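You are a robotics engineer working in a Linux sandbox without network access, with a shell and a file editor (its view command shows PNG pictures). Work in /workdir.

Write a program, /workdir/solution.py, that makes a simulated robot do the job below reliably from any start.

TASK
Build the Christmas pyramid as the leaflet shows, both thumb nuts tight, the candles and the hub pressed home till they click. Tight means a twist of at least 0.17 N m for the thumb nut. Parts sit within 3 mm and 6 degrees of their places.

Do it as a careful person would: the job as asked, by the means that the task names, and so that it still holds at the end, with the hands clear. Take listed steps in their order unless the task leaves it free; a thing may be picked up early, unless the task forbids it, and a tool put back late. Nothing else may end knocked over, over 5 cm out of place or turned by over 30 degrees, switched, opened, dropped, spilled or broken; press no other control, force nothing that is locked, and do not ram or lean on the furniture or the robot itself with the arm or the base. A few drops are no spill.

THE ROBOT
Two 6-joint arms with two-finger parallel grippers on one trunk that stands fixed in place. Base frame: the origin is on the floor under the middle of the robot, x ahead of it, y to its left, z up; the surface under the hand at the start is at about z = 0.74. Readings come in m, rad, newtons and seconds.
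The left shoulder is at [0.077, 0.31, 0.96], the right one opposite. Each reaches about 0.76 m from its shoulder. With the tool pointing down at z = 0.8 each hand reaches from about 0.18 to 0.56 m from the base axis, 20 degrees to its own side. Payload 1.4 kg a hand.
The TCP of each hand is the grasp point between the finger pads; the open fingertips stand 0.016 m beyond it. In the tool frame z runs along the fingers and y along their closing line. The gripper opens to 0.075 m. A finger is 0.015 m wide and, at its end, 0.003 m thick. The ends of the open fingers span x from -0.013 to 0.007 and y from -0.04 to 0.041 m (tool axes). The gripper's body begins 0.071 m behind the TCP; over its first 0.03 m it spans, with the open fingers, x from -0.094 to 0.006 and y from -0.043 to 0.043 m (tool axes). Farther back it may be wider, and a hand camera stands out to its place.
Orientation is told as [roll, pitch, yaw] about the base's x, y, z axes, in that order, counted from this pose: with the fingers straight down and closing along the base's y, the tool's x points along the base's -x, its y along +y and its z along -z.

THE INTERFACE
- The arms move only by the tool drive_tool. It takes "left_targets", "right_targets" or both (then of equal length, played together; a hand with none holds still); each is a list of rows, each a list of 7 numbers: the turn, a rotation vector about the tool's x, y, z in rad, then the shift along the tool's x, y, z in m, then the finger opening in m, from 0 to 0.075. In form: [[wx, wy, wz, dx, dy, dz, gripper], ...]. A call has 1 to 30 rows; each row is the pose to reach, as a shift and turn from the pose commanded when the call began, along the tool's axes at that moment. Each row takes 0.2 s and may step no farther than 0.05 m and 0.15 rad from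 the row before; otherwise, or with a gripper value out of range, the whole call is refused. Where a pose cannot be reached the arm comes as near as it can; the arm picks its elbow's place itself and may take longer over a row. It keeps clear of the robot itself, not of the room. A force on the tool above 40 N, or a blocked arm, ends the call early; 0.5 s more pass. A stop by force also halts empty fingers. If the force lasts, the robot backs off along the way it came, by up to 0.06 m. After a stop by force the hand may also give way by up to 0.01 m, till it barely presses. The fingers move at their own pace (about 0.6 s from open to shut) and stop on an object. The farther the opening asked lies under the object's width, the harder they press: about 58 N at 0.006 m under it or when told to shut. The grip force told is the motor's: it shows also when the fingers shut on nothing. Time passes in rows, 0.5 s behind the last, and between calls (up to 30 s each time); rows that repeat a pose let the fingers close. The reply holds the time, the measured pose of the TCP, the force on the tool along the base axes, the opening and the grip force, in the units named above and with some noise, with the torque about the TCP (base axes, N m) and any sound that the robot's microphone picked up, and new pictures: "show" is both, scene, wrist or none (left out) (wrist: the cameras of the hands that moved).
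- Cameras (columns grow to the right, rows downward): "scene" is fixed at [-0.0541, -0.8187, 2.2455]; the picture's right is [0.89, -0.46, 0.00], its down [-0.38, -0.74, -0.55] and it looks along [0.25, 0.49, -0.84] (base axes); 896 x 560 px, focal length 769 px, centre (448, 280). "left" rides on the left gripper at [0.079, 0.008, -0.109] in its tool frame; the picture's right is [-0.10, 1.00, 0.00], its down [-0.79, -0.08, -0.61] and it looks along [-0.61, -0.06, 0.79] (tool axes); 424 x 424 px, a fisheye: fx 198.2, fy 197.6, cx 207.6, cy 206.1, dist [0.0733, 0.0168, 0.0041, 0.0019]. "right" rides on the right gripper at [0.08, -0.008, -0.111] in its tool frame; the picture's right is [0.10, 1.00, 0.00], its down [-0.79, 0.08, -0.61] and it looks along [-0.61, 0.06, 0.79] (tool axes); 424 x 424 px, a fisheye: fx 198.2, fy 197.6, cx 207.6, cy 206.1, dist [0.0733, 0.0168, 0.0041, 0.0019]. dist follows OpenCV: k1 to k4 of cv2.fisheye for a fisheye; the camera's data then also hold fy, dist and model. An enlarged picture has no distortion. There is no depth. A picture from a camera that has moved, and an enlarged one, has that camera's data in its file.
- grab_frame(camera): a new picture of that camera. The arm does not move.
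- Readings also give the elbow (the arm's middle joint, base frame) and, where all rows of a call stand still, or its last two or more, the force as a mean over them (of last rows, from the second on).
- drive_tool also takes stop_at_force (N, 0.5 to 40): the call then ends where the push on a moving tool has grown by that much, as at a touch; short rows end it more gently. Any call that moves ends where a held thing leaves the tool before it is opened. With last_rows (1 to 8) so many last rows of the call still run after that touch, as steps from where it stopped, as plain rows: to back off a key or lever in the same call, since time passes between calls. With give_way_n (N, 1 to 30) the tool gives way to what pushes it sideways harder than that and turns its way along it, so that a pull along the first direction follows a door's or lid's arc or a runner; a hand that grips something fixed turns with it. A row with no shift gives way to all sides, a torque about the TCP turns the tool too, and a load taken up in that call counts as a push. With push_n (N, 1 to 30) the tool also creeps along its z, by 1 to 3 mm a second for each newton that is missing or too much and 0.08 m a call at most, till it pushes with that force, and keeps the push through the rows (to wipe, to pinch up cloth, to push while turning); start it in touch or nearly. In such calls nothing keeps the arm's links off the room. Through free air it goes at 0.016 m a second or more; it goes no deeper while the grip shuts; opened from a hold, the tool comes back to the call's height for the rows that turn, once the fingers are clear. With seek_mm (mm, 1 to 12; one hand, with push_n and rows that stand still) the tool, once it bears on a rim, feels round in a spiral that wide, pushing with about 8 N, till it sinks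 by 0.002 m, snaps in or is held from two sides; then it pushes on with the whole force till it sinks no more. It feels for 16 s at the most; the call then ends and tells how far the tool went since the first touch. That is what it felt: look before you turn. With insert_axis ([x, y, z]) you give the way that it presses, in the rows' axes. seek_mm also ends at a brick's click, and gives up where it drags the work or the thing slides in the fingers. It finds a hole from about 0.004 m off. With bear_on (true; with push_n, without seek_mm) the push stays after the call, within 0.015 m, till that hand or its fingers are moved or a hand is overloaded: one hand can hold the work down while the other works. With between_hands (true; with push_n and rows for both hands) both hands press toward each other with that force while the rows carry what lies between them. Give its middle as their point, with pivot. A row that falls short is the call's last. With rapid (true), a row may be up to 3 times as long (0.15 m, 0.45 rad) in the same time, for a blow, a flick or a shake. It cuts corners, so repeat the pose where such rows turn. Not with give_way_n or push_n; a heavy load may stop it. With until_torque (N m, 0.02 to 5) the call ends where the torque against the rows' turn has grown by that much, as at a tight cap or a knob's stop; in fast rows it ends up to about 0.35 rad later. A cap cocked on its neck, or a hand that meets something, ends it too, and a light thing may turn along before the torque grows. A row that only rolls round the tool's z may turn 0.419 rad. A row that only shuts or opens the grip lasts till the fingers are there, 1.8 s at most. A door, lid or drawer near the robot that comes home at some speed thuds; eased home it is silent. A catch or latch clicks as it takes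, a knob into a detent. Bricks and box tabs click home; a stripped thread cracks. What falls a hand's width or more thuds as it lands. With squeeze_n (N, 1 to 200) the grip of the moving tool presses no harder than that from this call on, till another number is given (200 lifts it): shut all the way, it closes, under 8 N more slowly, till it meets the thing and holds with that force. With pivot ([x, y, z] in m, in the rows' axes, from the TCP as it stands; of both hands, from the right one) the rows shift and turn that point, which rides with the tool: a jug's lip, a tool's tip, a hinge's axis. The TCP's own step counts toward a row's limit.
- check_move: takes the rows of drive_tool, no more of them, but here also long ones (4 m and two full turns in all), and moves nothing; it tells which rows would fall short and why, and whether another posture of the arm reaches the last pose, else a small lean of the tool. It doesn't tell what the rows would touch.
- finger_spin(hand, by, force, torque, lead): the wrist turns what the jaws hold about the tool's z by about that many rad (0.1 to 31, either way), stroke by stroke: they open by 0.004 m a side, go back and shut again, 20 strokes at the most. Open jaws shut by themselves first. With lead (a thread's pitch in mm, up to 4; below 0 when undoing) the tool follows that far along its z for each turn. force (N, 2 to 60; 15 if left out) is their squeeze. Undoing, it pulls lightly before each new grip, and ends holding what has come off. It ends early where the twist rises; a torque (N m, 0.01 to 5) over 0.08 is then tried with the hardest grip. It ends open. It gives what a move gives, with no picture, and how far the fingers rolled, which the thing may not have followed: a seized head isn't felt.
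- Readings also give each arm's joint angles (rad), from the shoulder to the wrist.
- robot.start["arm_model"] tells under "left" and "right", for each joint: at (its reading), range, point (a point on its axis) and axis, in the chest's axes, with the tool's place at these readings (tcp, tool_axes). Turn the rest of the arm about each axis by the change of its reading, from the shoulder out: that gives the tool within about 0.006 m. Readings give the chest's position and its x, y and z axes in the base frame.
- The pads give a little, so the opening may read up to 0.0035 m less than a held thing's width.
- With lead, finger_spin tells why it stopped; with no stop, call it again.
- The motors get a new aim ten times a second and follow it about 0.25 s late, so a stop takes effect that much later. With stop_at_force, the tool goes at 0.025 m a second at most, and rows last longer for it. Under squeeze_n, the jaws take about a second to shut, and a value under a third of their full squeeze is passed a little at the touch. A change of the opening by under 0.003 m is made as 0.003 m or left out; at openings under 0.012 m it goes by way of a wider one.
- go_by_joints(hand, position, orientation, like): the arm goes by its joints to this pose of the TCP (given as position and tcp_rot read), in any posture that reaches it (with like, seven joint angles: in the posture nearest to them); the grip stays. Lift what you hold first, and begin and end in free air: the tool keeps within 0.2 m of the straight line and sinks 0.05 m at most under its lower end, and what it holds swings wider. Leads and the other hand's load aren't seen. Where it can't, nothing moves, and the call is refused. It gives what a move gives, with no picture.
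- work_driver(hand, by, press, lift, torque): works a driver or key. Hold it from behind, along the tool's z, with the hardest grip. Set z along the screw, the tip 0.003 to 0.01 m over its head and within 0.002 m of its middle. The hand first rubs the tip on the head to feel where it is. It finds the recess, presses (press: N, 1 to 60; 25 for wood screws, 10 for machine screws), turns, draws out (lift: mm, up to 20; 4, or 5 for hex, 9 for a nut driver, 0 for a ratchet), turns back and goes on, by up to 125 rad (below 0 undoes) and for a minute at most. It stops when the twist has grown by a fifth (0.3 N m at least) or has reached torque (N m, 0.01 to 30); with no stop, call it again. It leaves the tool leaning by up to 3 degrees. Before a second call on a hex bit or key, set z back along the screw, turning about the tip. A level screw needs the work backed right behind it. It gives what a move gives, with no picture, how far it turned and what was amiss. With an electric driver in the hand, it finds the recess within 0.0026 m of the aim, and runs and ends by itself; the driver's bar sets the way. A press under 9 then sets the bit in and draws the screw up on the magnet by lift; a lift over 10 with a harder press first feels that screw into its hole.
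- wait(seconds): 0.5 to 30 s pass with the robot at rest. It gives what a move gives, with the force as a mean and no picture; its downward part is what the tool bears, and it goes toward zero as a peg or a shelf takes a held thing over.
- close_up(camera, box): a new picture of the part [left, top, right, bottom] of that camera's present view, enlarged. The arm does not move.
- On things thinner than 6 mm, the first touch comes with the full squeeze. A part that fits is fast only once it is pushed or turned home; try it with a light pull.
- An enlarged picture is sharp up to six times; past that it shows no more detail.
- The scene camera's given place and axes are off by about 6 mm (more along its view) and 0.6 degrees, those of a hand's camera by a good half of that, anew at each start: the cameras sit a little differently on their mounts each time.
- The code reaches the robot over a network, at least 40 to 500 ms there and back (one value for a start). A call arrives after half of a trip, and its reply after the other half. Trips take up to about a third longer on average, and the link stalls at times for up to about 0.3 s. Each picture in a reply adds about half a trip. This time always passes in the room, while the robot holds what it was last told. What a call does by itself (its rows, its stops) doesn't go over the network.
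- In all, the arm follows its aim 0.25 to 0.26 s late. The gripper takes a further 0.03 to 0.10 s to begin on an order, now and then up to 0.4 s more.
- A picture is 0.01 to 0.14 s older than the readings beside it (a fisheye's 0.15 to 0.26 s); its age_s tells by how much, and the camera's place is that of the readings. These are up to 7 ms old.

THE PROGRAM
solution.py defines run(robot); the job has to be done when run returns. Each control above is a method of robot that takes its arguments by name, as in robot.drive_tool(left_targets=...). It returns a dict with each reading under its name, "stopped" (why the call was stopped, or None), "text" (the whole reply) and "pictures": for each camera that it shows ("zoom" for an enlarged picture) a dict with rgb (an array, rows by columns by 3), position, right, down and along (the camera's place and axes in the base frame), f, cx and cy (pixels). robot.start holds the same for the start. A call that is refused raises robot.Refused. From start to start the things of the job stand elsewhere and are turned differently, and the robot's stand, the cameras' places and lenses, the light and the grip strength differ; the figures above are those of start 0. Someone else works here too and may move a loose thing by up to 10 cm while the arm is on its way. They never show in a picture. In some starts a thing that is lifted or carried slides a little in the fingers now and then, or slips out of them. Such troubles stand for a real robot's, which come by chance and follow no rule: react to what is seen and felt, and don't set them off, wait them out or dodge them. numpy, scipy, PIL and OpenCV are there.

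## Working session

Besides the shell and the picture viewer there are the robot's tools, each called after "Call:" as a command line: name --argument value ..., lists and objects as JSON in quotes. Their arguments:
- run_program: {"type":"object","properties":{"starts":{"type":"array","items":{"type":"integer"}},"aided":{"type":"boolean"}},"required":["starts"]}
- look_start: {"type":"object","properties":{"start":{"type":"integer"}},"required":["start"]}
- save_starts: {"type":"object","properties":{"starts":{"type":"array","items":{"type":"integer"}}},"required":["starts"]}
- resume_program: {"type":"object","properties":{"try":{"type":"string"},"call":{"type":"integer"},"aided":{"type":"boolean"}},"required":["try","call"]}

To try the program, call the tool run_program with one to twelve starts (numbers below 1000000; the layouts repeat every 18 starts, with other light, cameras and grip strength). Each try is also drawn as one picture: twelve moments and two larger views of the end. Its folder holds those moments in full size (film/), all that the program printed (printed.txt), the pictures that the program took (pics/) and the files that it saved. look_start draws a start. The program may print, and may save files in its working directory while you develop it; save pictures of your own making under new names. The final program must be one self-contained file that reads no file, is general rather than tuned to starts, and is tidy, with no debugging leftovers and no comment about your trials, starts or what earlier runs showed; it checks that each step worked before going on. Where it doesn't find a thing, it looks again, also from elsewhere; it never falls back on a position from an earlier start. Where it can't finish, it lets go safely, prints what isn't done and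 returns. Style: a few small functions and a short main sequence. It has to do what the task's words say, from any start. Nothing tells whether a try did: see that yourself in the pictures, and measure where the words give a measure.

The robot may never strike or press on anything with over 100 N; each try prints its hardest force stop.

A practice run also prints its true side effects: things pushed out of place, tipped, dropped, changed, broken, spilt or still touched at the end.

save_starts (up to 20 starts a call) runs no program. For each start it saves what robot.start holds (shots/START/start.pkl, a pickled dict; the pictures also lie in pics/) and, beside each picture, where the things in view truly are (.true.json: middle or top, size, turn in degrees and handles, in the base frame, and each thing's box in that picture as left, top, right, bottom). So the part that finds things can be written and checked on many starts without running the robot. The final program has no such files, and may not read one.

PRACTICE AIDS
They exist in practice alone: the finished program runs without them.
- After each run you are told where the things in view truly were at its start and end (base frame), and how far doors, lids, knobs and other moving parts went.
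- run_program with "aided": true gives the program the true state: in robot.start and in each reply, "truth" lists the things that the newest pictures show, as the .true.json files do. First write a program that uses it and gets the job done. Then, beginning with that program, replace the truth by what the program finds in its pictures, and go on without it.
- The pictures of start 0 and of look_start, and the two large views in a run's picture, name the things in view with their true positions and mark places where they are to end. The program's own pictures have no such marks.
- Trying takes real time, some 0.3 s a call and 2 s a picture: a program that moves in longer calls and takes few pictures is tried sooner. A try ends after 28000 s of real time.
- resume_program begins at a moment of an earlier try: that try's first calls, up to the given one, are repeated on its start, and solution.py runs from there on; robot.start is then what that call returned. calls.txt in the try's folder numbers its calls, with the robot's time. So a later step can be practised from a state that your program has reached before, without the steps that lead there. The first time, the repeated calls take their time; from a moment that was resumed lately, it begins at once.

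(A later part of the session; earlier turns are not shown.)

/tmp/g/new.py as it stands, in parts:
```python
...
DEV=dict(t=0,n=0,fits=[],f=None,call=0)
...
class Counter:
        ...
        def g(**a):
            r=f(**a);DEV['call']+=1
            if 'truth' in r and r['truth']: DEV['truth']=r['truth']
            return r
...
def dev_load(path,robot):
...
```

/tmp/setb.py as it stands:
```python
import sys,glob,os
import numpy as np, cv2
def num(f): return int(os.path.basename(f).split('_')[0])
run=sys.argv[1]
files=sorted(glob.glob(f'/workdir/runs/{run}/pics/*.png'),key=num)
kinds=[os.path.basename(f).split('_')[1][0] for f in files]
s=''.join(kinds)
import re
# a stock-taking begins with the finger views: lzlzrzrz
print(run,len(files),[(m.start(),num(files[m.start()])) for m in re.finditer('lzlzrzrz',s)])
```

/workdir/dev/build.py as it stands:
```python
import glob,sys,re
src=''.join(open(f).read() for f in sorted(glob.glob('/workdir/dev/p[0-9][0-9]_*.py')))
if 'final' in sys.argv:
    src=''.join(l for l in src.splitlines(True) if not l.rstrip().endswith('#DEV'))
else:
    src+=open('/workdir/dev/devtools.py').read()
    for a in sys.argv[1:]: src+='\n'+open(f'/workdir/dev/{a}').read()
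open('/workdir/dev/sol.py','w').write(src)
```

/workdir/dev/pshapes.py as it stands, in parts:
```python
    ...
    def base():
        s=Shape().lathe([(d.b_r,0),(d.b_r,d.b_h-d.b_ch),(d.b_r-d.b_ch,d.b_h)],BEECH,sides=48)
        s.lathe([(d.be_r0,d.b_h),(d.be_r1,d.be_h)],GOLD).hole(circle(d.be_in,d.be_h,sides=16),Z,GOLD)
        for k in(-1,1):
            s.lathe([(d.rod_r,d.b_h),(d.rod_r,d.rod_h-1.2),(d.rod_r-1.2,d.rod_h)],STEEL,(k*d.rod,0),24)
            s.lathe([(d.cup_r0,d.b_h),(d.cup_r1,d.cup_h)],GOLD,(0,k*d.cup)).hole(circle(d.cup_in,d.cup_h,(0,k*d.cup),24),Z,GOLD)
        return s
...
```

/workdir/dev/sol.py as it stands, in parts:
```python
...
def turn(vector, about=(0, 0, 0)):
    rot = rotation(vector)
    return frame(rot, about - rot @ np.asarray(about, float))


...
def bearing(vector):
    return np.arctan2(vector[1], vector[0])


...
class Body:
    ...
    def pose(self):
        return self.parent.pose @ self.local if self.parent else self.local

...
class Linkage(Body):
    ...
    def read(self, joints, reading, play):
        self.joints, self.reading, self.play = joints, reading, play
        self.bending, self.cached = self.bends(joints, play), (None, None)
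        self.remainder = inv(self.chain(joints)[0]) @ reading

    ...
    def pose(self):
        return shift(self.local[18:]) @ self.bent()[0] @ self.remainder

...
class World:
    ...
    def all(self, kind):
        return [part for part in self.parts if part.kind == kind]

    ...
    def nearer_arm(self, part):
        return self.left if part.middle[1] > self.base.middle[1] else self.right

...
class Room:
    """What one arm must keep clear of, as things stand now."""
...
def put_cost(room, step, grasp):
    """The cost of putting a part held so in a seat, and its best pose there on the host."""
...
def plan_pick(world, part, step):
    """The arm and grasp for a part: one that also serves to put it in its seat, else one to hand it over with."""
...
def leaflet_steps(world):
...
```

Call:
run_program --starts '[129,130,131,132,133,134,135,136,137,138,139,140]'

```text
start 129: the program ran to its end; ended at 1753 s after 892 calls; force stops 0; side effects: none; picture: runs/040_start129/film.png
truly, at the start (base frame, m): pyramid base middle [0.418, 0.013, 0.802], turned -91.0 degrees; turntable middle [0.535, 0.305, 0.813], turned -90.0 degrees; column middle [0.497, 0.2, 0.789], turned -90.0 degrees; column middle [0.563, 0.2, 0.789], turned -90.0 degrees; cross bar middle [0.331, 0.363, 0.761], turned -76.0 degrees; vane middle [0.339, -0.137, 0.762], turned -112.0 degrees; vane middle [0.334, -0.273, 0.762], turned -96.0 degrees; vane middle [0.412, -0.178, 0.762], turned -96.0 degrees; vane middle [0.402, -0.28, 0.762], turned -96.0 degrees; vane middle [0.48, -0.185, 0.762], turned -96.0 degrees; vane middle [0.47, -0.287, 0.762], turned -96.0 degrees; thumb nut middle [0.541, -0.148, 0.768], turned -141.0 degrees; battery candle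 middle [0.425, 0.3, 0.776], turned -90.0 degrees; thumb nut middle [0.586, -0.209, 0.768], turned -104.0 degrees; battery candle middle [0.425, 0.22, 0.776], turned -90.0 degrees; vane hub middle [0.574, -0.314, 0.781], turned -110.0 degrees
truly, at the end (base frame, m): pyramid base middle [0.352, 0.03, 0.802], turned -106.0 degrees; turntable middle [0.352, 0.03, 0.825], turned 110.0 degrees; column middle [0.369, 0.089, 0.799], turned -129.0 degrees; column middle [0.335, -0.03, 0.799], turned -129.0 degrees; cross bar middle [0.353, 0.03, 0.847], turned -106.0 degrees; vane middle [0.304, 0.067, 0.903], turned 142.0 degrees; vane middle [0.4, -0.007, 0.903], turned -38.0 degrees; vane middle [0.36, 0.09, 0.903], turned 82.0 degrees; vane middle [0.344, -0.03, 0.903], turned -98.0 degrees; vane middle [0.408, 0.053, 0.903], turned 22.0 degrees; vane middle [0.296, 0.007, 0.903], turned -158.0 degrees; thumb nut middle [0.37, 0.089, 0.864], turned 24.0 degrees; battery candle middle [0.411, 0.012, 0.791], turned -141.0 degrees; thumb nut middle [0.334, -0.03, 0.864], turned 73.0 degrees; battery candle middle [0.292, 0.047, 0.791], turned 135.0 degrees; vane hub middle [0.352, 0.03, 0.905], turned -158.0 degrees
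The pyramid is built.

start 130: the program ran to its end; ended at 1447 s after 917 calls; force stops 0; side effects: none; picture: runs/040_start130/film.png
truly, at the start (base frame, m): pyramid base middle [0.51, 0.023, 0.802], turned 84.0 degrees; turntable middle [0.495, 0.391, 0.807], turned -122.0 degrees; column middle [0.502, 0.198, 0.789], turned -86.0 degrees; column middle [0.568, 0.202, 0.789], turned -86.0 degrees; cross bar middle [0.335, 0.379, 0.745], turned 5.0 degrees; vane middle [0.332, -0.137, 0.762], turned -22.0 degrees; vane middle [0.35, -0.264, 0.762], turned -88.0 degrees; vane middle [0.415, -0.16, 0.762], turned -88.0 degrees; vane middle [0.418, -0.262, 0.762], turned -88.0 degrees; vane middle [0.483, -0.158, 0.762], turned -88.0 degrees; vane middle [0.485, -0.26, 0.762], turned -88.0 degrees; thumb nut middle [0.577, -0.169, 0.768], turned -175.0 degrees; battery candle middle [0.424, 0.293, 0.776], turned -86.0 degrees; thumb nut middle [0.534, -0.18, 0.768], turned 26.0 degrees; battery candle middle [0.429, 0.213, 0.776], turned -86.0 degrees; vane hub middle [0.582, -0.264, 0.781], turned -23.0 degrees
truly, at the end (base frame, m): pyramid base middle [0.361, 0.039, 0.802], turned 74.0 degrees; turntable middle [0.361, 0.039, 0.825], turned -85.0 degrees; column middle [0.377, 0.099, 0.799], turned -115.0 degrees; column middle [0.344, -0.021, 0.799], turned -112.0 degrees; cross bar middle [0.36, 0.04, 0.847], turned -106.0 degrees; vane middle [0.315, 0.078, 0.903], turned 140.0 degrees; vane middle [0.407, 0.0, 0.903], turned -40.0 degrees; vane middle [0.371, 0.099, 0.903], turned 80.0 degrees; vane middle [0.35, -0.021, 0.903], turned -100.0 degrees; vane middle [0.418, 0.059, 0.903], turned 20.0 degrees; vane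 middle [0.304, 0.019, 0.903], turned -161.0 degrees; thumb nut middle [0.378, 0.099, 0.864], turned 12.0 degrees; battery candle middle [0.42, 0.022, 0.791], turned -22.0 degrees; thumb nut middle [0.344, -0.021, 0.864], turned -160.0 degrees; battery candle middle [0.301, 0.056, 0.791], turned -130.0 degrees; vane hub middle [0.361, 0.039, 0.905], turned -160.0 degrees
The pyramid is built.

start 131: the program ran to its end; ended at 1545 s after 966 calls; force stops 0; side effects: none; picture: runs/040_start131/film.png
truly, at the start (base frame, m): pyramid base middle [0.458, 0.014, 0.802], turned 159.0 degrees; turntable middle [0.531, 0.308, 0.813], turned -83.0 degrees; column middle [0.506, 0.199, 0.789], turned -83.0 degrees; column middle [0.571, 0.207, 0.789], turned -83.0 degrees; cross bar middle [0.333, 0.246, 0.761], turned 65.0 degrees; vane middle [0.356, -0.187, 0.762], turned -97.0 degrees; vane middle [0.344, -0.289, 0.762], turned -97.0 degrees; vane middle [0.423, -0.195, 0.762], turned -97.0 degrees; vane middle [0.411, -0.297, 0.762], turned -97.0 degrees; vane middle [0.491, -0.203, 0.762], turned -97.0 degrees; vane middle [0.479, -0.304, 0.762], turned -97.0 degrees; thumb nut middle [0.588, -0.216, 0.768], turned 27.0 degrees; battery candle middle [0.423, 0.29, 0.776], turned -83.0 degrees; thumb nut middle [0.533, -0.251, 0.768], turned -77.0 degrees; battery candle middle [0.432, 0.211, 0.776], turned -83.0 degrees; vane hub middle [0.604, -0.326, 0.775], turned 32.0 degrees
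truly, at the end (base frame, m): pyramid base middle [0.37, -0.03, 0.802], turned 73.0 degrees; turntable middle [0.37, -0.03, 0.825], turned 48.0 degrees; column middle [0.387, 0.029, 0.799], turned -129.0 degrees; column middle [0.352, -0.089, 0.799], turned -111.0 degrees; cross bar middle [0.37, -0.029, 0.847], turned -107.0 degrees; vane middle [0.325, 0.01, 0.903], turned 139.0 degrees; vane middle [0.427, -0.01, 0.903], turned 19.0 degrees; vane middle [0.382, 0.029, 0.903], turned 79.0 degrees; vane middle [0.359, -0.09, 0.903], turned -101.0 degrees; vane middle [0.416, -0.07, 0.903], turned -41.0 degrees; vane middle [0.313, -0.049, 0.903], turned -162.0 degrees; battery candle middle [0.429, -0.048, 0.791], turned -140.0 degrees; thumb nut middle [0.352, -0.09, 0.864], turned 78.0 degrees; battery candle middle [0.311, -0.012, 0.791], turned -144.0 degrees; vane hub middle [0.37, -0.03, 0.905], turned -41.0 degrees; parts board middle [0.458, 0.254, 0.748], turned -83.0 degrees
Setback: the base is not seen where it should be.
The pyramid is built.

start 132: the program ran to its end; ended at 1888 s after 982 calls; force stops 0; side effects: none; picture: runs/040_start132/film.png
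truly, at the start (base frame, m): pyramid base middle [0.452, 0.12, 0.802], turned 150.0 degrees; turntable middle [0.573, 0.396, 0.813], turned -90.0 degrees; column middle [0.536, 0.291, 0.789], turned -90.0 degrees; column middle [0.602, 0.291, 0.789], turned -90.0 degrees; cross bar middle [0.391, 0.458, 0.76], turned 69.0 degrees; vane middle [0.397, -0.075, 0.762], turned -94.0 degrees; vane middle [0.39, -0.177, 0.762], turned -94.0 degrees; vane middle [0.465, -0.08, 0.762], turned -94.0 degrees; vane middle [0.458, -0.181, 0.762], turned -94.0 degrees; vane middle [0.533, -0.084, 0.762], turned -94.0 degrees; vane middle [0.525, -0.186, 0.762], turned -94.0 degrees; thumb nut middle [0.632, 0.004, 0.752], turned -37.0 degrees; battery candle middle [0.463, 0.39, 0.776], turned -90.0 degrees; thumb nut middle [0.672, -0.141, 0.752], turned 54.0 degrees; battery candle middle [0.464, 0.31, 0.776], turned -90.0 degrees; vane hub middle [0.652, -0.192, 0.775], turned -165.0 degrees
truly, at the end (base frame, m): pyramid base middle [0.4, 0.07, 0.802], turned 74.0 degrees; turntable middle [0.4, 0.07, 0.825], turned -45.0 degrees; column middle [0.417, 0.129, 0.799], turned -130.0 degrees; column middle [0.383, 0.01, 0.799], turned -133.0 degrees; cross bar middle [0.401, 0.069, 0.847], turned -106.0 degrees; vane middle [0.444, 0.029, 0.903], turned -44.0 degrees; vane middle [0.357, 0.112, 0.903], turned 136.0 degrees; vane middle [0.458, 0.087, 0.903], turned 16.0 degrees; vane middle [0.342, 0.054, 0.903], turned -164.0 degrees; vane middle [0.415, 0.129, 0.903], turned 77.0 degrees; vane middle [0.386, 0.011, 0.903], turned -104.0 degrees; thumb nut middle [0.418, 0.13, 0.864], turned -74.0 degrees; battery candle middle [0.46, 0.053, 0.791], turned -160.0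 degrees; thumb nut middle [0.383, 0.01, 0.864], turned -70.0 degrees; battery candle middle [0.341, 0.087, 0.791], turned -125.0 degrees; vane hub middle [0.4, 0.07, 0.905], turned 136.0 degrees
Setback: the nut cannot be handed over.
The pyramid is built.

start 133: the program ran to its end; ended at 1430 s after 912 calls; force stops 0; side effects: none; picture: runs/040_start133/film.png
truly, at the start (base frame, m): pyramid base middle [0.49, 0.033, 0.802], turned 96.0 degrees; turntable middle [0.59, 0.304, 0.813], turned -88.0 degrees; column middle [0.555, 0.198, 0.789], turned -88.0 degrees; column middle [0.621, 0.2, 0.789], turned -88.0 degrees; cross bar middle [0.408, 0.253, 0.761], turned -88.0 degrees; vane middle [0.379, -0.15, 0.762], turned -83.0 degrees; vane middle [0.368, -0.28, 0.754], turned -17.0 degrees; vane middle [0.467, -0.17, 0.762], turned -90.0 degrees; vane middle [0.467, -0.272, 0.762], turned -90.0 degrees; vane middle [0.535, -0.17, 0.762], turned -90.0 degrees; vane middle [0.535, -0.272, 0.762], turned -90.0 degrees; thumb nut middle [0.602, -0.051, 0.752], turned 180.0 degrees; battery candle middle [0.48, 0.295, 0.776], turned -88.0 degrees; thumb nut middle [0.565, -0.381, 0.753], turned 118.0 degrees; battery candle middle [0.483, 0.215, 0.776], turned -88.0 degrees; vane hub middle [0.641, -0.197, 0.781], turned -28.0 degrees
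truly, at the end (base frame, m): pyramid base middle [0.396, 0.006, 0.802], turned 74.0 degrees; turntable middle [0.396, 0.007, 0.825], turned 19.0 degrees; column middle [0.413, 0.066, 0.799], turned -119.0 degrees; column middle [0.379, -0.054, 0.799], turned -122.0 degrees; cross bar middle [0.396, 0.007, 0.847], turned -106.0 degrees; vane middle [0.456, 0.011, 0.903], turned 4.0 degrees; vane middle [0.43, -0.044, 0.903], turned -56.0 degrees; vane middle [0.422, 0.061, 0.903], turned 64.0 degrees; vane middle [0.336, 0.003, 0.903], turned -176.0 degrees; vane middle [0.362, 0.057, 0.903], turned 124.0 degrees; vane middle [0.369, -0.048, 0.903], turned -116.0 degrees; thumb nut middle [0.413, 0.066, 0.864], turned 81.0 degrees; battery candle middle [0.456, -0.011, 0.791], turned -151.0 degrees; thumb nut middle [0.379, -0.053, 0.864], turned 54.0 degrees; battery candle middle [0.336, 0.024, 0.791], turned 54.0 degrees; vane hub middle [0.396, 0.007, 0.905], turned 124.0 degrees
The pyramid is built.

start 134: the program ran to its end; ended at 1470 s after 893 calls; force stops 0; side effects: none; picture: runs/040_start134/film.png
truly, at the start (base frame, m): pyramid base middle [0.415, 0.01, 0.802], turned 126.0 degrees; turntable middle [0.565, 0.392, 0.807], turned 79.0 degrees; column middle [0.497, 0.2, 0.789], turned -90.0 degrees; column middle [0.563, 0.2, 0.789], turned -90.0 degrees; cross bar middle [0.344, 0.323, 0.761], turned -105.0 degrees; vane middle [0.31, -0.167, 0.754], turned 10.0 degrees; vane middle [0.337, -0.289, 0.762], turned -92.0 degrees; vane middle [0.409, -0.19, 0.762], turned -92.0 degrees; vane middle [0.405, -0.292, 0.762], turned -92.0 degrees; vane middle [0.477, -0.193, 0.762], turned -92.0 degrees; vane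 middle [0.473, -0.295, 0.762], turned -92.0 degrees; thumb nut middle [0.542, -0.143, 0.768], turned 49.0 degrees; battery candle middle [0.425, 0.3, 0.776], turned -90.0 degrees; thumb nut middle [0.546, -0.245, 0.768], turned -90.0 degrees; battery candle middle [0.425, 0.22, 0.776], turned -90.0 degrees; vane hub middle [0.56, -0.311, 0.781], turned -23.0 degrees
truly, at the end (base frame, m): pyramid base middle [0.371, 0.0, 0.802], turned 72.0 degrees; turntable middle [0.37, 0.001, 0.825], turned -149.0 degrees; column middle [0.39, 0.059, 0.799], turned -128.0 degrees; column middle [0.352, -0.058, 0.799], turned -144.0 degrees; cross bar middle [0.371, 0.0, 0.847], turned 72.0 degrees; vane middle [0.431, 0.001, 0.903], turned 1.0 degrees; vane middle [0.339, 0.053, 0.903], turned 121.0 degrees; vane middle [0.4, 0.053, 0.903], turned 61.0 degrees; vane middle [0.401, -0.052, 0.903], turned -59.0 degrees; vane middle [0.31, 0.0, 0.903], turned -179.0 degrees; vane middle [0.341, -0.052, 0.903], turned -119.0 degrees; thumb nut middle [0.39, 0.059, 0.864], turned -136.0 degrees; battery candle middle [0.429, -0.019, 0.791], turned -129.0 degrees; thumb nut middle [0.351, -0.058, 0.864], turned 85.0 degrees; battery candle middle [0.312, 0.02, 0.791], turned 112.0 degrees; vane hub middle [0.37, 0.001, 0.905], turned -119.0 degrees
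The pyramid is built.

start 135: the program ran to its end; ended at 2482 s after 1780 calls; force stops 0; side effects: none; picture: runs/040_start135/film.png
truly, at the start (base frame, m): pyramid base middle [0.478, 0.098, 0.802], turned 94.0 degrees; turntable middle [0.535, 0.355, 0.813], turned -90.0 degrees; column middle [0.497, 0.25, 0.789], turned -90.0 degrees; column middle [0.563, 0.25, 0.789], turned -90.0 degrees; cross bar middle [0.367, 0.429, 0.758], turned 73.0 degrees; vane middle [0.349, -0.116, 0.762], turned -91.0 degrees; vane middle [0.329, -0.305, 0.751], turned 14.0 degrees; vane middle [0.417, -0.118, 0.762], turned -91.0 degrees; vane middle [0.415, -0.22, 0.762], turned -91.0 degrees; vane middle [0.485, -0.119, 0.762], turned -91.0 degrees; vane middle [0.483, -0.221, 0.762], turned -91.0 degrees; thumb nut middle [0.577, -0.117, 0.768], turned 141.0 degrees; battery candle middle [0.425, 0.35, 0.776], turned -90.0 degrees; thumb nut middle [0.557, -0.157, 0.768], turned -91.0 degrees; battery candle middle [0.425, 0.27, 0.776], turned -90.0 degrees; vane hub middle [0.553, -0.228, 0.781], turned -91.0 degrees
truly, at the end (base frame, m): pyramid base middle [0.347, 0.026, 0.802], turned 73.0 degrees; turntable middle [0.346, 0.026, 0.825], turned 37.0 degrees; column middle [0.365, 0.085, 0.799], turned -137.0 degrees; column middle [0.329, -0.033, 0.799], turned -133.0 degrees; cross bar middle [0.346, 0.027, 0.847], turned -107.0 degrees; vane middle [0.349, -0.116, 0.762], turned -91.0 degrees; vane middle [0.298, 0.062, 0.903], turned 143.0 degrees; vane middle [0.354, 0.086, 0.903], turned 83.0 degrees; vane middle [0.395, -0.01, 0.903], turned -37.0 degrees; vane middle [0.402, 0.05, 0.903], turned 23.0 degrees; vane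 middle [0.339, -0.034, 0.903], turned -97.0 degrees; thumb nut middle [0.328, -0.033, 0.864], turned -68.0 degrees; battery candle middle [0.406, 0.008, 0.791], turned -148.0 degrees; thumb nut middle [0.365, 0.085, 0.864], turned 94.0 degrees; battery candle middle [0.288, 0.045, 0.791], turned 137.0 degrees; vane hub middle [0.347, 0.026, 0.905], turned 143.0 degrees
Setback: the vane is not seen where it should be.
Setback: no hand can take the vane where it lies.
Setback: no hand can take the vane where it lies.
Setback: no hand can take the vane where it lies.
Setback: no hand can take the vane where it lies.
Setback: no hand can take the vane where it lies.
Setback: no hand can take the vane where it lies.
Setback: no hand can take the vane where it lies.
Setback: no hand can take the vane where it lies.
Setback: no hand can take the vane where it lies.
Setback: no hand can take the vane where it lies.
Setback: no hand can take the vane where it lies.
Setback: no hand can take the vane where it lies.
Not done: vane

start 136: the program ran to its end; ended at 1732 s after 887 calls; force stops 0; side effects: none; picture: runs/040_start136/film.png
truly, at the start (base frame, m): pyramid base middle [0.403, 0.032, 0.802], turned -3.0 degrees; turntable middle [0.531, 0.304, 0.813], turned -92.0 degrees; column middle [0.49, 0.2, 0.789], turned -92.0 degrees; column middle [0.556, 0.199, 0.789], turned -92.0 degrees; cross bar middle [0.332, 0.231, 0.761], turned -108.0 degrees; vane middle [0.355, -0.153, 0.762], turned -90.0 degrees; vane middle [0.364, -0.275, 0.762], turned -89.0 degrees; vane middle [0.43, -0.171, 0.762], turned -89.0 degrees; vane middle [0.432, -0.273, 0.762], turned -89.0 degrees; vane middle [0.497, -0.169, 0.762], turned -89.0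 degrees; vane middle [0.5, -0.271, 0.762], turned -89.0 degrees; thumb nut middle [0.587, -0.117, 0.768], turned -67.0 degrees; battery candle middle [0.421, 0.302, 0.776], turned -92.0 degrees; thumb nut middle [0.596, -0.17, 0.768], turned -53.0 degrees; battery candle middle [0.419, 0.222, 0.776], turned -92.0 degrees; vane hub middle [0.574, -0.313, 0.781], turned -144.0 degrees
truly, at the end (base frame, m): pyramid base middle [0.355, 0.026, 0.802], turned -109.0 degrees; turntable middle [0.354, 0.026, 0.825], turned -48.0 degrees; column middle [0.375, 0.084, 0.799], turned -133.0 degrees; column middle [0.335, -0.032, 0.799], turned -146.0 degrees; cross bar middle [0.354, 0.027, 0.847], turned 71.0 degrees; vane middle [0.395, -0.019, 0.903], turned -48.0 degrees; vane middle [0.374, 0.083, 0.903], turned 71.0 degrees; vane middle [0.414, 0.038, 0.903], turned 12.0 degrees; vane middle [0.295, 0.014, 0.903], turned -168.0 degrees; vane middle [0.315, 0.072, 0.903], turned 132.0 degrees; thumb nut middle [0.334, -0.032, 0.864], turned 82.0 degrees; battery candle middle [0.413, 0.006, 0.791], turned -148.0 degrees; thumb nut middle [0.375, 0.085, 0.864], turned 124.0 degrees; battery candle middle [0.296, 0.047, 0.791], turned 136.0 degrees; vane hub middle [0.355, 0.026, 0.905], turned 12.0 degrees; parts board middle [0.45, 0.261, 0.748], turned -92.0 degrees
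The pyramid is built.

start 137: the program ran to its end; ended at 1584 s after 871 calls; force stops 0; side effects: none; picture: runs/040_start137/film.png
truly, at the start (base frame, m): pyramid base middle [0.52, -0.014, 0.802], turned 86.0 degrees; turntable middle [0.469, 0.341, 0.808], turned -84.0 degrees; column middle [0.497, 0.15, 0.789], turned -90.0 degrees; column middle [0.563, 0.15, 0.789], turned -90.0 degrees; cross bar middle [0.386, 0.193, 0.761], turned -87.0 degrees; vane middle [0.372, -0.217, 0.762], turned -96.0 degrees; vane middle [0.333, -0.336, 0.762], turned -36.0 degrees; vane middle [0.44, -0.224, 0.762], turned -96.0 degrees; vane middle [0.429, -0.325, 0.762], turned -96.0 degrees; vane middle [0.507, -0.231, 0.762], turned -96.0 degrees; vane middle [0.497, -0.332, 0.762], turned -96.0 degrees; thumb nut middle [0.581, -0.153, 0.753], turned 171.0 degrees; battery candle middle [0.425, 0.25, 0.776], turned -90.0 degrees; thumb nut middle [0.563, -0.286, 0.768], turned 20.0 degrees; battery candle middle [0.425, 0.17, 0.776], turned -90.0 degrees; vane hub middle [0.586, -0.357, 0.781], turned 38.0 degrees
truly, at the end (base frame, m): pyramid base middle [0.36, -0.017, 0.802], turned 71.0 degrees; turntable middle [0.359, -0.018, 0.825], turned -143.0 degrees; column middle [0.38, 0.041, 0.799], turned -129.0 degrees; column middle [0.34, -0.077, 0.799], turned -118.0 degrees; cross bar middle [0.36, -0.018, 0.847], turned -108.0 degrees; vane middle [0.396, -0.066, 0.903], turned -53.0 degrees; vane middle [0.324, 0.031, 0.903], turned 127.0 degrees; vane middle [0.383, 0.038, 0.903], turned 67.0 degrees; vane middle [0.336, -0.073, 0.903], turned -113.0 degrees; vane middle [0.42, -0.011, 0.903], turned 7.0 degrees;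 vane middle [0.299, -0.025, 0.903], turned -174.0 degrees; thumb nut middle [0.38, 0.041, 0.864], turned -27.0 degrees; battery candle middle [0.418, -0.037, 0.791], turned -122.0 degrees; thumb nut middle [0.34, -0.076, 0.864], turned -162.0 degrees; battery candle middle [0.301, 0.002, 0.791], turned -164.0 degrees; vane hub middle [0.359, -0.018, 0.905], turned -173.0 degrees
The pyramid is built.

start 138: the program ran to its end; ended at 1324 s after 879 calls; force stops 0; side effects: none; picture: runs/040_start138/film.png
truly, at the start (base frame, m): pyramid base middle [0.449, -0.071, 0.802], turned 16.0 degrees; turntable middle [0.519, 0.295, 0.807], turned 89.0 degrees; column middle [0.547, 0.1, 0.789], turned -90.0 degrees; column middle [0.613, 0.1, 0.789], turned -90.0 degrees; cross bar middle [0.416, 0.26, 0.761], turned -89.0 degrees; vane middle [0.4, -0.222, 0.762], turned -15.0 degrees; vane middle [0.411, -0.35, 0.762], turned -93.0 degrees; vane middle [0.483, -0.251, 0.762], turned -93.0 degrees; vane middle [0.479, -0.353, 0.762], turned -93.0 degrees; vane middle [0.551, -0.254, 0.762], turned -93.0 degrees; vane middle [0.547, -0.356, 0.762], turned -93.0 degrees; thumb nut middle [0.635, -0.21, 0.768], turned -175.0 degrees; battery candle middle [0.475, 0.2, 0.776], turned -90.0 degrees; thumb nut middle [0.64, -0.27, 0.768], turned 71.0 degrees; battery candle middle [0.475, 0.12, 0.776], turned -90.0 degrees; vane hub middle [0.623, -0.4, 0.781], turned -118.0 degrees
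truly, at the end (base frame, m): pyramid base middle [0.41, -0.036, 0.802], turned 69.0 degrees; turntable middle [0.41, -0.036, 0.825], turned -161.0 degrees; column middle [0.432, 0.022, 0.799], turned -117.0 degrees; column middle [0.388, -0.094, 0.799], turned -119.0 degrees; cross bar middle [0.41, -0.036, 0.847], turned -110.0 degrees; vane middle [0.377, 0.015, 0.903], turned 123.0 degrees; vane middle [0.443, -0.087, 0.903], turned -57.0 degrees; vane middle [0.47, -0.033, 0.903], turned 3.0 degrees; vane middle [0.382, -0.09, 0.903], turned -117.0 degrees; vane middle [0.437, 0.018, 0.903], turned 63.0 degrees; vane middle [0.349, -0.039, 0.903], turned -177.0 degrees; thumb nut middle [0.432, 0.022, 0.864], turned 20.0 degrees; battery candle middle [0.468, -0.058, 0.791], turned -135.0 degrees; thumb nut middle [0.388, -0.094, 0.864], turned -134.0 degrees; battery candle middle [0.352, -0.014, 0.791], turned -152.0 degrees; vane hub middle [0.41, -0.036, 0.905], turned -177.0 degrees
The pyramid is built.

start 139: the program ran to its end; ended at 1638 s after 880 calls; force stops 0; side effects: none; picture: runs/040_start139/film.png
truly, at the start (base frame, m): pyramid base middle [0.436, -0.073, 0.802], turned -82.0 degrees; turntable middle [0.463, 0.201, 0.813], turned -89.0 degrees; column middle [0.427, 0.095, 0.789], turned -89.0 degrees; column middle [0.493, 0.096, 0.789], turned -89.0 degrees; cross bar middle [0.315, 0.253, 0.761], turned -178.0 degrees; vane middle [0.232, -0.234, 0.751], turned -100.0 degrees; vane middle [0.269, -0.35, 0.754], turned -4.0 degrees; vane middle [0.367, -0.27, 0.762], turned -90.0 degrees; vane middle [0.367, -0.372, 0.762], turned -90.0 degrees; vane middle [0.435, -0.27, 0.762], turned -90.0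 degrees; vane middle [0.435, -0.372, 0.762], turned -90.0 degrees; thumb nut middle [0.488, -0.153, 0.752], turned -1.0 degrees; battery candle middle [0.353, 0.194, 0.776], turned -89.0 degrees; thumb nut middle [0.508, -0.307, 0.768], turned -90.0 degrees; battery candle middle [0.354, 0.114, 0.776], turned -89.0 degrees; vane hub middle [0.519, -0.417, 0.781], turned 70.0 degrees
truly, at the end (base frame, m): pyramid base middle [0.335, -0.061, 0.802], turned -111.0 degrees; turntable middle [0.335, -0.061, 0.825], turned 103.0 degrees; column middle [0.358, -0.003, 0.799], turned -135.0 degrees; column middle [0.314, -0.119, 0.799], turned -162.0 degrees; cross bar middle [0.334, -0.061, 0.847], turned 69.0 degrees; vane middle [0.396, -0.065, 0.903], turned -3.0 degrees; vane middle [0.275, -0.058, 0.903], turned 177.0 degrees; vane middle [0.362, -0.115, 0.903], turned -63.0 degrees; vane middle [0.308, -0.007, 0.903], turned 117.0 degrees; vane middle [0.302, -0.112, 0.903], turned -123.0 degrees; thumb nut middle [0.313, -0.119, 0.864], turned -43.0 degrees; battery candle middle [0.393, -0.083, 0.791], turned -121.0 degrees; battery candle middle [0.277, -0.038, 0.791], turned -150.0 degrees; vane hub middle [0.335, -0.061, 0.905], turned 57.0 degrees; parts board middle [0.405, -0.32, 0.748], turned -90.0 degrees; parts board middle [0.383, 0.154, 0.748], turned -89.0 degrees
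The pyramid is built.

start 140: the program ran to its end; ended at 1571 s after 1003 calls; force stops 0; side effects: none; picture: runs/040_start140/film.png
truly, at the start (base frame, m): pyramid base middle [0.491, 0.032, 0.802], turned -10.0 degrees; turntable middle [0.61, 0.392, 0.807], turned -119.0 degrees; column middle [0.547, 0.2, 0.789], turned -90.0 degrees; column middle [0.613, 0.2, 0.789], turned -90.0 degrees; cross bar middle [0.392, 0.244, 0.761], turned -122.0 degrees; vane middle [0.398, -0.148, 0.762], turned -97.0 degrees; vane middle [0.386, -0.25, 0.762], turned -97.0 degrees; vane middle [0.465, -0.156, 0.762], turned -97.0 degrees; vane middle [0.453, -0.257, 0.762], turned -97.0 degrees; vane middle [0.533, -0.164, 0.762], turned -97.0 degrees; vane middle [0.521, -0.265, 0.762], turned -97.0 degrees; thumb nut middle [0.685, -0.155, 0.752], turned -7.0 degrees; battery candle middle [0.475, 0.3, 0.776], turned -90.0 degrees; thumb nut middle [0.596, -0.172, 0.768], turned -163.0 degrees; battery candle middle [0.475, 0.22, 0.776], turned -90.0 degrees; vane hub middle [0.642, -0.32, 0.775], turned 6.0 degrees
truly, at the end (base frame, m): pyramid base middle [0.404, -0.002, 0.802], turned -109.0 degrees; turntable middle [0.403, -0.002, 0.825], turned 4.0 degrees; column middle [0.424, 0.056, 0.799], turned -117.0 degrees; column middle [0.383, -0.061, 0.799], turned -117.0 degrees; cross bar middle [0.403, -0.001, 0.847], turned 71.0 degrees; vane middle [0.46, 0.018, 0.903], turned 19.0 degrees; vane middle [0.449, -0.041, 0.903], turned -41.0 degrees; vane middle [0.414, 0.058, 0.903], turned 79.0 degrees; vane middle [0.392, -0.061, 0.903], turned -101.0 degrees; thumb nut middle [0.424, 0.057, 0.864], turned -110.0 degrees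; battery candle middle [0.462, -0.022, 0.791], turned -144.0 degrees; thumb nut middle [0.383, -0.06, 0.864], turned -24.0 degrees; battery candle middle [0.345, 0.019, 0.791], turned 51.0 degrees; vane hub middle [0.403, -0.002, 0.905], turned 79.0 degrees; parts board middle [0.505, 0.26, 0.748], turned -90.0 degrees; parts board middle [0.497, -0.21, 0.748], turned -97.0 degrees
Setback: no hand can take the vane where it lies.
The pyramid is built.
```

```bash
cd /workdir
cd runs; for r in 135 140 131 132; do python3 /tmp/setb.py 040_start$r; done; python3 - <<'EOF'
import glob,os,cv2,numpy as np,re
def num(f): return int(os.path.basename(f).split('_')[0])
files=sorted(glob.glob('/workdir/runs/040_start135/pics/*.png'),key=num)
s=''.join(os.path.basename(f).split('_')[1][0] for f in files)
ks=[m.start() for m in re.finditer('lzlzrzrz',s)]
def tile(f,z=260):
    im=cv2.resize(cv2.imread(f),(z,z),interpolation=cv2.INTER_AREA);cv2.putText(im,os.path.basename(f)[:-4],(4,16),0,0.5,(0,0,255),2);return im
a=np.hstack([tile(f) for f in files[ks[1]-6:ks[1]]])
b=np.hstack([tile(f) for f in files[ks[2]-6:ks[2]]])
c=np.hstack([tile(f) for f in files[ks[2]+8+18:ks[2]+8+36:3]])
cv2.imwrite('/tmp/s135.png',np.vstack([a,b,c]))
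EOF
```

```text
040_start135 816 [(3, 8), (166, 707), (310, 1014), (356, 1091), (402, 1168), (448, 1245), (494, 1321), (540, 1396), (586, 1470), (632, 1548), (678, 1624), (724, 1700), (770, 1775)]
040_start140 327 [(3, 8), (176, 740), (283, 996)]
040_start131 315 [(3, 8), (50, 101), (271, 960)]
040_start132 324 [(3, 6), (132, 484), (280, 981)]
```

View /tmp/s135.png

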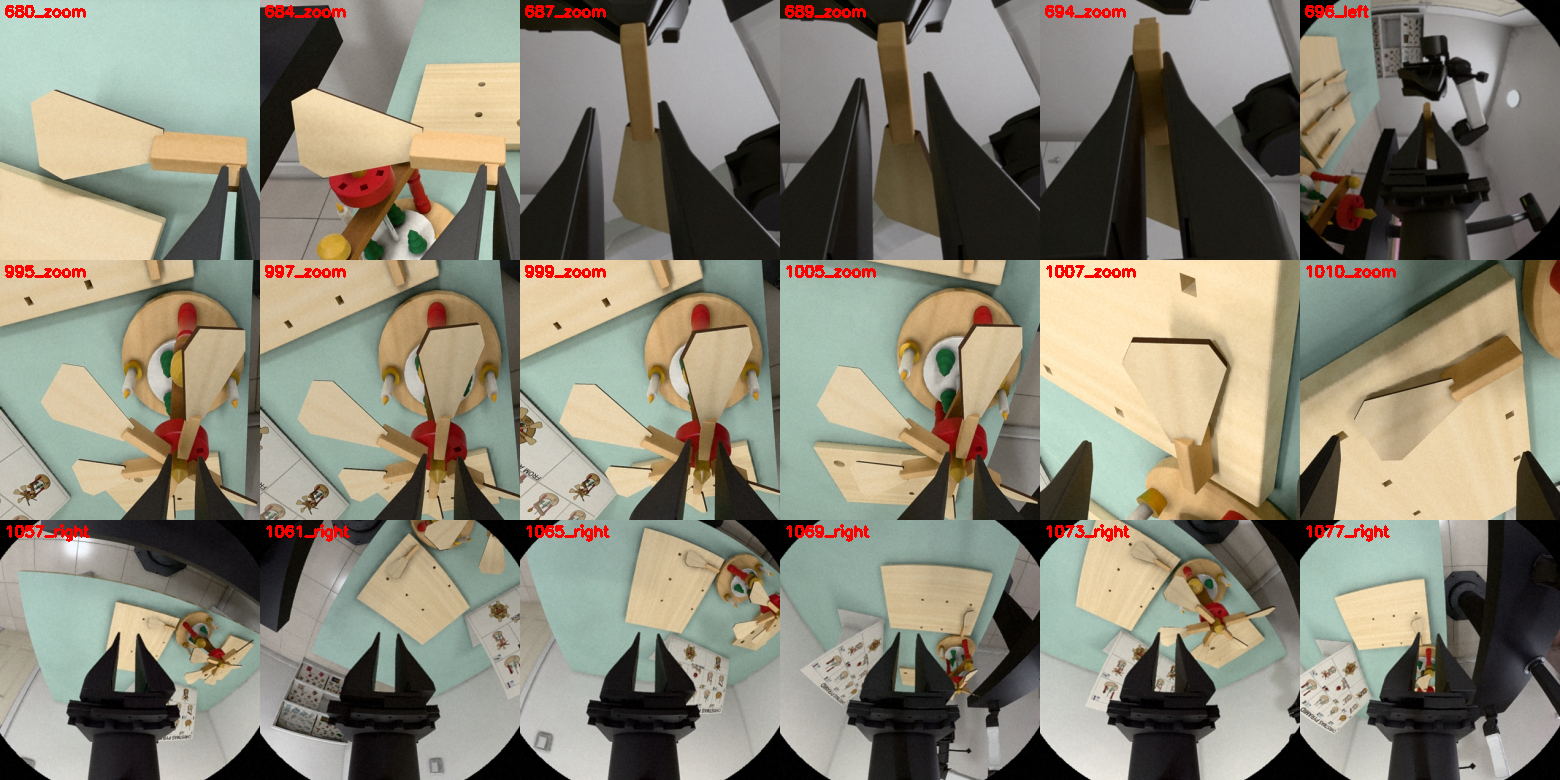

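```bash
cat /tmp/g/real.py | head -60; echo ------; sed -n 1,45p /tmp/g/chain.py; ls /workdir/runs/036_start81/*.pkl | head -20 | xargs -n1 basename | tr '\n' ' '; grep -n -A14 "def dev_save" /workdir/dev/devtools.py
```

```text
import sys
src=open('chain.py').read();exec(src[:src.index('def case')])
def chain(w,p,step):
    for a in w.arms: a.mishaps=[];a.width=.02
    sunk=w.sunk(p.kind,p.pose);p.local=shift(sunk[sunk < 5 * MM].max(initial=0) * Z)@p.local
    out='%s %s %s '%(p.kind,(p.middle*1000).round(),p.pose[2,:3]);keep=p.local
    try: arm,g=plan_pick(w,p,step)
    except Trouble: return out+'NOPICK'
    try:
      for n in range(4):
        out+='%s[%.1f w%.0f] '%(arm.name[0],g.cost,g.width*1000)
        arm.held,arm.grasp=p,g;p.parent=arm.hand;p.local=inv(g.pose)
        cost,goal=put_cost(Room(w,arm,[]),step,g)
        if cost<np.inf: return out+'OK'
        for _,g in islice(relays(arm,g,rated_grasps(w,arm.twin,p,step)),12):
            if meeting_pose(w,arm,g) is not None: break
        else: return out+'NOHAND'
        arm.held=None;arm=arm.twin
      return out+'LOOP'
    finally:
        p.parent=None;p.local=keep;w.left.held=w.right.held=None
for c in sys.argv[2:]:
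    f,kind=c.split(':');r,s,n=f.split('/');w=dev_load('/workdir/runs/%s_start%s/w%04d.pkl'%(r,s,int(n)),None);step=[s for s in leaflet_steps(w) if s.kind==kind][0]
    for p in w.all(kind):
        if p.known and not p.fitted and (abs(p.pose[2,2])<.97 or kind=='bar'): print(c,chain(w,p,step),flush=True)
------
import sys
exec(open(sys.argv[1]).read())
DEV['quiet']=1;dev_log=lambda *a:0
UPS=dict(A=('vane',(-.04,-.51,.86)),B=('vane',(.11,-.97,.19)),b=('vane',(.16,.99,0)),C=('vane',(0,.7,-.72)),D=('vane',(0,.31,-.95)),
 c=('candle',(1,0,0)),r=('bar',(0,0,1)),e=('bar',(0,1,0)),l=('column',(1,0,0)),h=('hub',(0,.77,-.63)),H=('hub',(1,0,0)),t=('turntable',(0,.28,.96)),T=('turntable',(0,.93,.36)))
CK=dict(vane=['036_start84','036_start87'],candle=['036_start84','036_start87'])
def world_for(kind,k):
    d='/workdir/runs/036_start%d'%[84,85,86,87,88,89][k%6];L=[l.split() for l in open(d+'/dev.log') if 'SAVED' in l]
    idx=[i for i,l in enumerate(L) if l[-1]==kind];i=idx[k%len(idx)]-1
    return dev_load(d+'/w%04d.pkl'%int(L[i][3]),None)
def case(code,k):
    kind,up=UPS[code];rng=np.random.default_rng(k);w=world_for(kind,k);step=[s for s in leaflet_steps(w) if s.kind==kind][0]
    p=[p for p in w.all(kind) if not p.fitted][0];side=np.sign(p.middle[1])
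    tree=cKDTree(np.vstack([q.cloud for q in w.known() if q is not p and q.kind!='board']))
    while True:
        P=turn(Z*rng.uniform(0,7))@turn(swing(unit(up),Z));c=apply(P,p.shape.cloud);at=np.r_[rng.uniform(.3,.53),side*rng.uniform(.03,.33),0]
        P=shift(at-np.r_[c[:,:2].mean(0),0])@P;c=apply(P,p.shape.cloud);fl=w.floor(c)
        if np.ptp(fl)>0: continue
        P=raised(P,fl[0]-c[:,2].min());c=apply(P,p.shape.cloud)
        if tree.query(c)[0].min()>.003 and w.inside(c).min()>0: break
    p.local=P;p.parent=None
    for a in w.arms: a.mishaps=[];a.width=.02
    t=time.time();out='%s %d %s '%(code,k,(p.middle*1000).round())
    try: arm,g=plan_pick(w,p,step)
    except Trouble: return out+'NOPICK %.0fs'%(time.time()-t),0
    for n in range(4):
        out+='%s[%.1f w%.0f] '%(arm.name[0],g.cost,g.width*1000)
        arm.held,arm.grasp=p,g;p.parent=arm.hand;p.local=inv(g.pose)
        cost,goal=put_cost(Room(w,arm,[]),step,g)
        if cost<np.inf: return out+'OK %.0fs'%(time.time()-t),1
        for _,g in islice(relays(arm,g,rated_grasps(w,arm.twin,p,step)),12):
            if meeting_pose(w,arm,g) is not None: break
        else: return out+'NOHAND %.0fs'%(time.time()-t),0
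        arm.held=None;arm=arm.twin
    return out+'LOOP',0
for code in sys.argv[2]:
    R=[case(code,k) for k in range(int(sys.argv[3]))]
    if len(sys.argv)>4: print(*[r[0] for r in R],sep='\n')
    print(code,'ok',sum(r[1] for r in R),'of',len(R),'nopick',sum('NOPICK' in r[0] for r in R),'nohand',sum('NOHAND' in r[0] for r in R),'handovers',sum(r[0].count('[')-2 for r in R if r[1]),flush=True)
views.pkl w0066.pkl w0076.pkl w0094.pkl w0119.pkl w0140.pkl w0162.pkl w0184.pkl w0208.pkl w0230.pkl w0408.pkl w0432.pkl w0607.pkl w0629.pkl w0665.pkl w0689.pkl w0712.pkl w0755.pkl w0788.pkl w0831.pkl 66:def dev_save(w,tag=''):
67-    import copy
68-    rb=w.robot;w.robot=w.left.robot=w.right.robot=None
69-    sh=[(p,p.shape) for p in w.parts]
70-    for p,_ in sh: p.shape=None
71-    def enc(o): return (type(o).__name__,id(o))
72-    import io
73-    class P(pickle.Pickler):
74-        def reducer_override(s,o):
75-            if isinstance(o,type) and globals().get(o.__name__) is o and o.__module__==__name__: return (eval,("__import__('builtins').DEVG[%r]"%o.__name__,))
76-            return NotImplemented
77-    P(open('w%04d.pkl'%DEV['call'],'wb')).dump((w,DEV['call'],DEV['n']))
78-    for p,s in sh: p.shape=s
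79-    w.robot=w.left.robot=w.right.robot=rb;dev_log('SAVED call',DEV['call'],tag)
80-def dev_load(path,robot):
```

```bash
cd /workdir/dev; python3 build.py; cp sol.py /tmp/g/new.py; cd /tmp/g; cat > rotor.py <<'EOF'
import sys,glob
exec(open(sys.argv[1]).read())
DEV['quiet']=1;dev_log=lambda *a:0
def after_hub(d):
    L=[l.split() for l in open(d+'/dev.log') if 'SAVED' in l]
    i=[i for i,l in enumerate(L) if l[-1]=='hub']
    return dev_load(d+'/w%04d.pkl'%int(L[i[-1]][3]),None) if i else None
def setup(w,p,n=5):
    step=leaflet_steps(w)[-1]
    for q,seat in zip([q for q in w.all('vane') if q is not p][:n],step.seats[1:]):
        q.parent=step.host;q.local=seat;q.fitted=True
    for a in w.arms: a.mishaps=[];a.width=.02
    return step
def face(w,step,b):
    t=step.host.parent;now=bearing((step.host.pose@step.seats[0])[:3,0]);t.local=t.local@turn(Z*(b-now))
def test(w,p,step):
    try: arm,g=plan_pick(w,p,step)
    except Trouble: return '  --  '
    c=put_cost(Room(w,arm,[],p),step,g)[0]
    return '%s%3.1f%s '%(arm.name[0],g.cost,'ok' if c<np.inf else 'HO')
if __name__=='__main__':
  for d in sys.argv[2:]:
    w=after_hub('/workdir/runs/'+d)
    if w is None: continue
    p=min([v for v in w.all('vane') if v.known],key=lambda v:norm((v.middle-w.base.middle)[:2]));step=setup(w,p)
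    b=bearing(p.middle-step.host.middle);s=bearing(w.nearer_arm(p).linkage.shoulder-step.host.middle)
    out=''
    for k in range(-75,61,15):
        face(w,step,b+radians(k));out+=test(w,p,step)
    print(d,'L%2d'%(int(d.split('start')[1])%18),'dist %3.0f shoulder at %3.0f'%(1000*norm((p.pose[:3,3]-w.base.middle)[:2]),degrees(s-b)),out,flush=True)
EOF
ls -d /workdir/runs/036* /workdir/runs/037* /workdir/runs/038* | xargs -n1 basename | tr '\n' ' '; echo
(timeout 560 python3 rotor.py new.py 036_start81 036_start76 036_start77 036_start78 036_start82 036_start83 036_start84 037_start90 037_start91 > r1.txt &  timeout 560 python3 rotor.py new.py 036_start86 036_start85 036_start87 036_start88 036_start89 037_start92 037_start93 037_start97 037_start98 > r2.txt; wait); cat r1.txt r2.txt
```

```text
036_start76 036_start77 036_start78 036_start81 036_start82 036_start83 036_start84 036_start85 036_start86 036_start87 036_start88 036_start89 037_start100 037_start101 037_start90 037_start91 037_start92 037_start93 037_start94 037_start95 037_start96 037_start97 037_start98 037_start99 038_start102 038_start103 038_start104 038_start105 038_start106 038_start107 038_start108 038_start109 038_start110 038_start111 038_start113 038_start116 
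036_start81 L 9 dist 105 shoulder at -47   --    --    --  r1.5ok r1.1ok r1.1ok r1.1ok   --    --    --  
036_start76 L 4 dist 180 shoulder at -38 r0.0HO l1.2ok r1.0ok r1.0ok r1.0ok r1.0ok r1.0ok r0.3ok r0.0ok r0.0ok 
036_start77 L 5 dist 144 shoulder at -50 r1.1ok r1.1ok r1.1ok r0.8ok r0.8ok r0.8ok r0.6ok r0.6ok r1.1HO r1.1HO 
036_start78 L 6 dist 102 shoulder at -44   --    --    --    --  r1.1ok r1.1ok r1.1ok   --    --    --  
036_start82 L10 dist 143 shoulder at -45 r1.1ok r1.1ok r1.1ok r1.1ok r0.8ok r0.8ok r0.3ok r0.3ok r1.1HO r1.1HO 
036_start84 L12 dist 195 shoulder at -55 r0.0HO r0.0HO r0.0HO r0.0HO r0.0HO r0.0HO r0.3ok r0.0ok r0.3ok r0.3ok 
037_start91 L 1 dist 129 shoulder at -51 r1.1ok r1.1ok r1.1ok r1.1ok r0.8ok r0.8ok r0.3ok r0.3ok r1.1HO r1.1HO 
036_start86 L14 dist 110 shoulder at -53   --    --    --  r1.1ok r1.1ok r1.1ok r0.3ok r0.3ok   --    --  
036_start85 L13 dist 164 shoulder at -24 r2.3HO r2.3HO r2.3HO r2.3HO r2.3HO r2.3HO r2.3HO r2.0HO r2.0HO r2.3HO 
036_start87 L15 dist  94 shoulder at -39 r2.5HO r2.5HO r2.5HO r2.5HO r2.5HO r2.5HO r2.5HO r2.5HO r2.5HO r2.5HO 
036_start88 L16 dist 115 shoulder at -43   --    --  r0.3HO r1.1ok r1.1ok r1.1ok r1.1ok r1.1ok   --    --  
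036_start89 L17 dist 139 shoulder at -48 r1.1ok r1.1ok r1.1ok r1.1ok r0.8ok r0.8ok r0.3ok r1.1ok r1.1HO r1.1HO 
037_start93 L 3 dist 132 shoulder at -41 r0.8ok r0.8ok r0.8ok r0.8ok r0.5ok r0.5ok r0.5ok r0.5ok l0.3ok r1.1HO 
```

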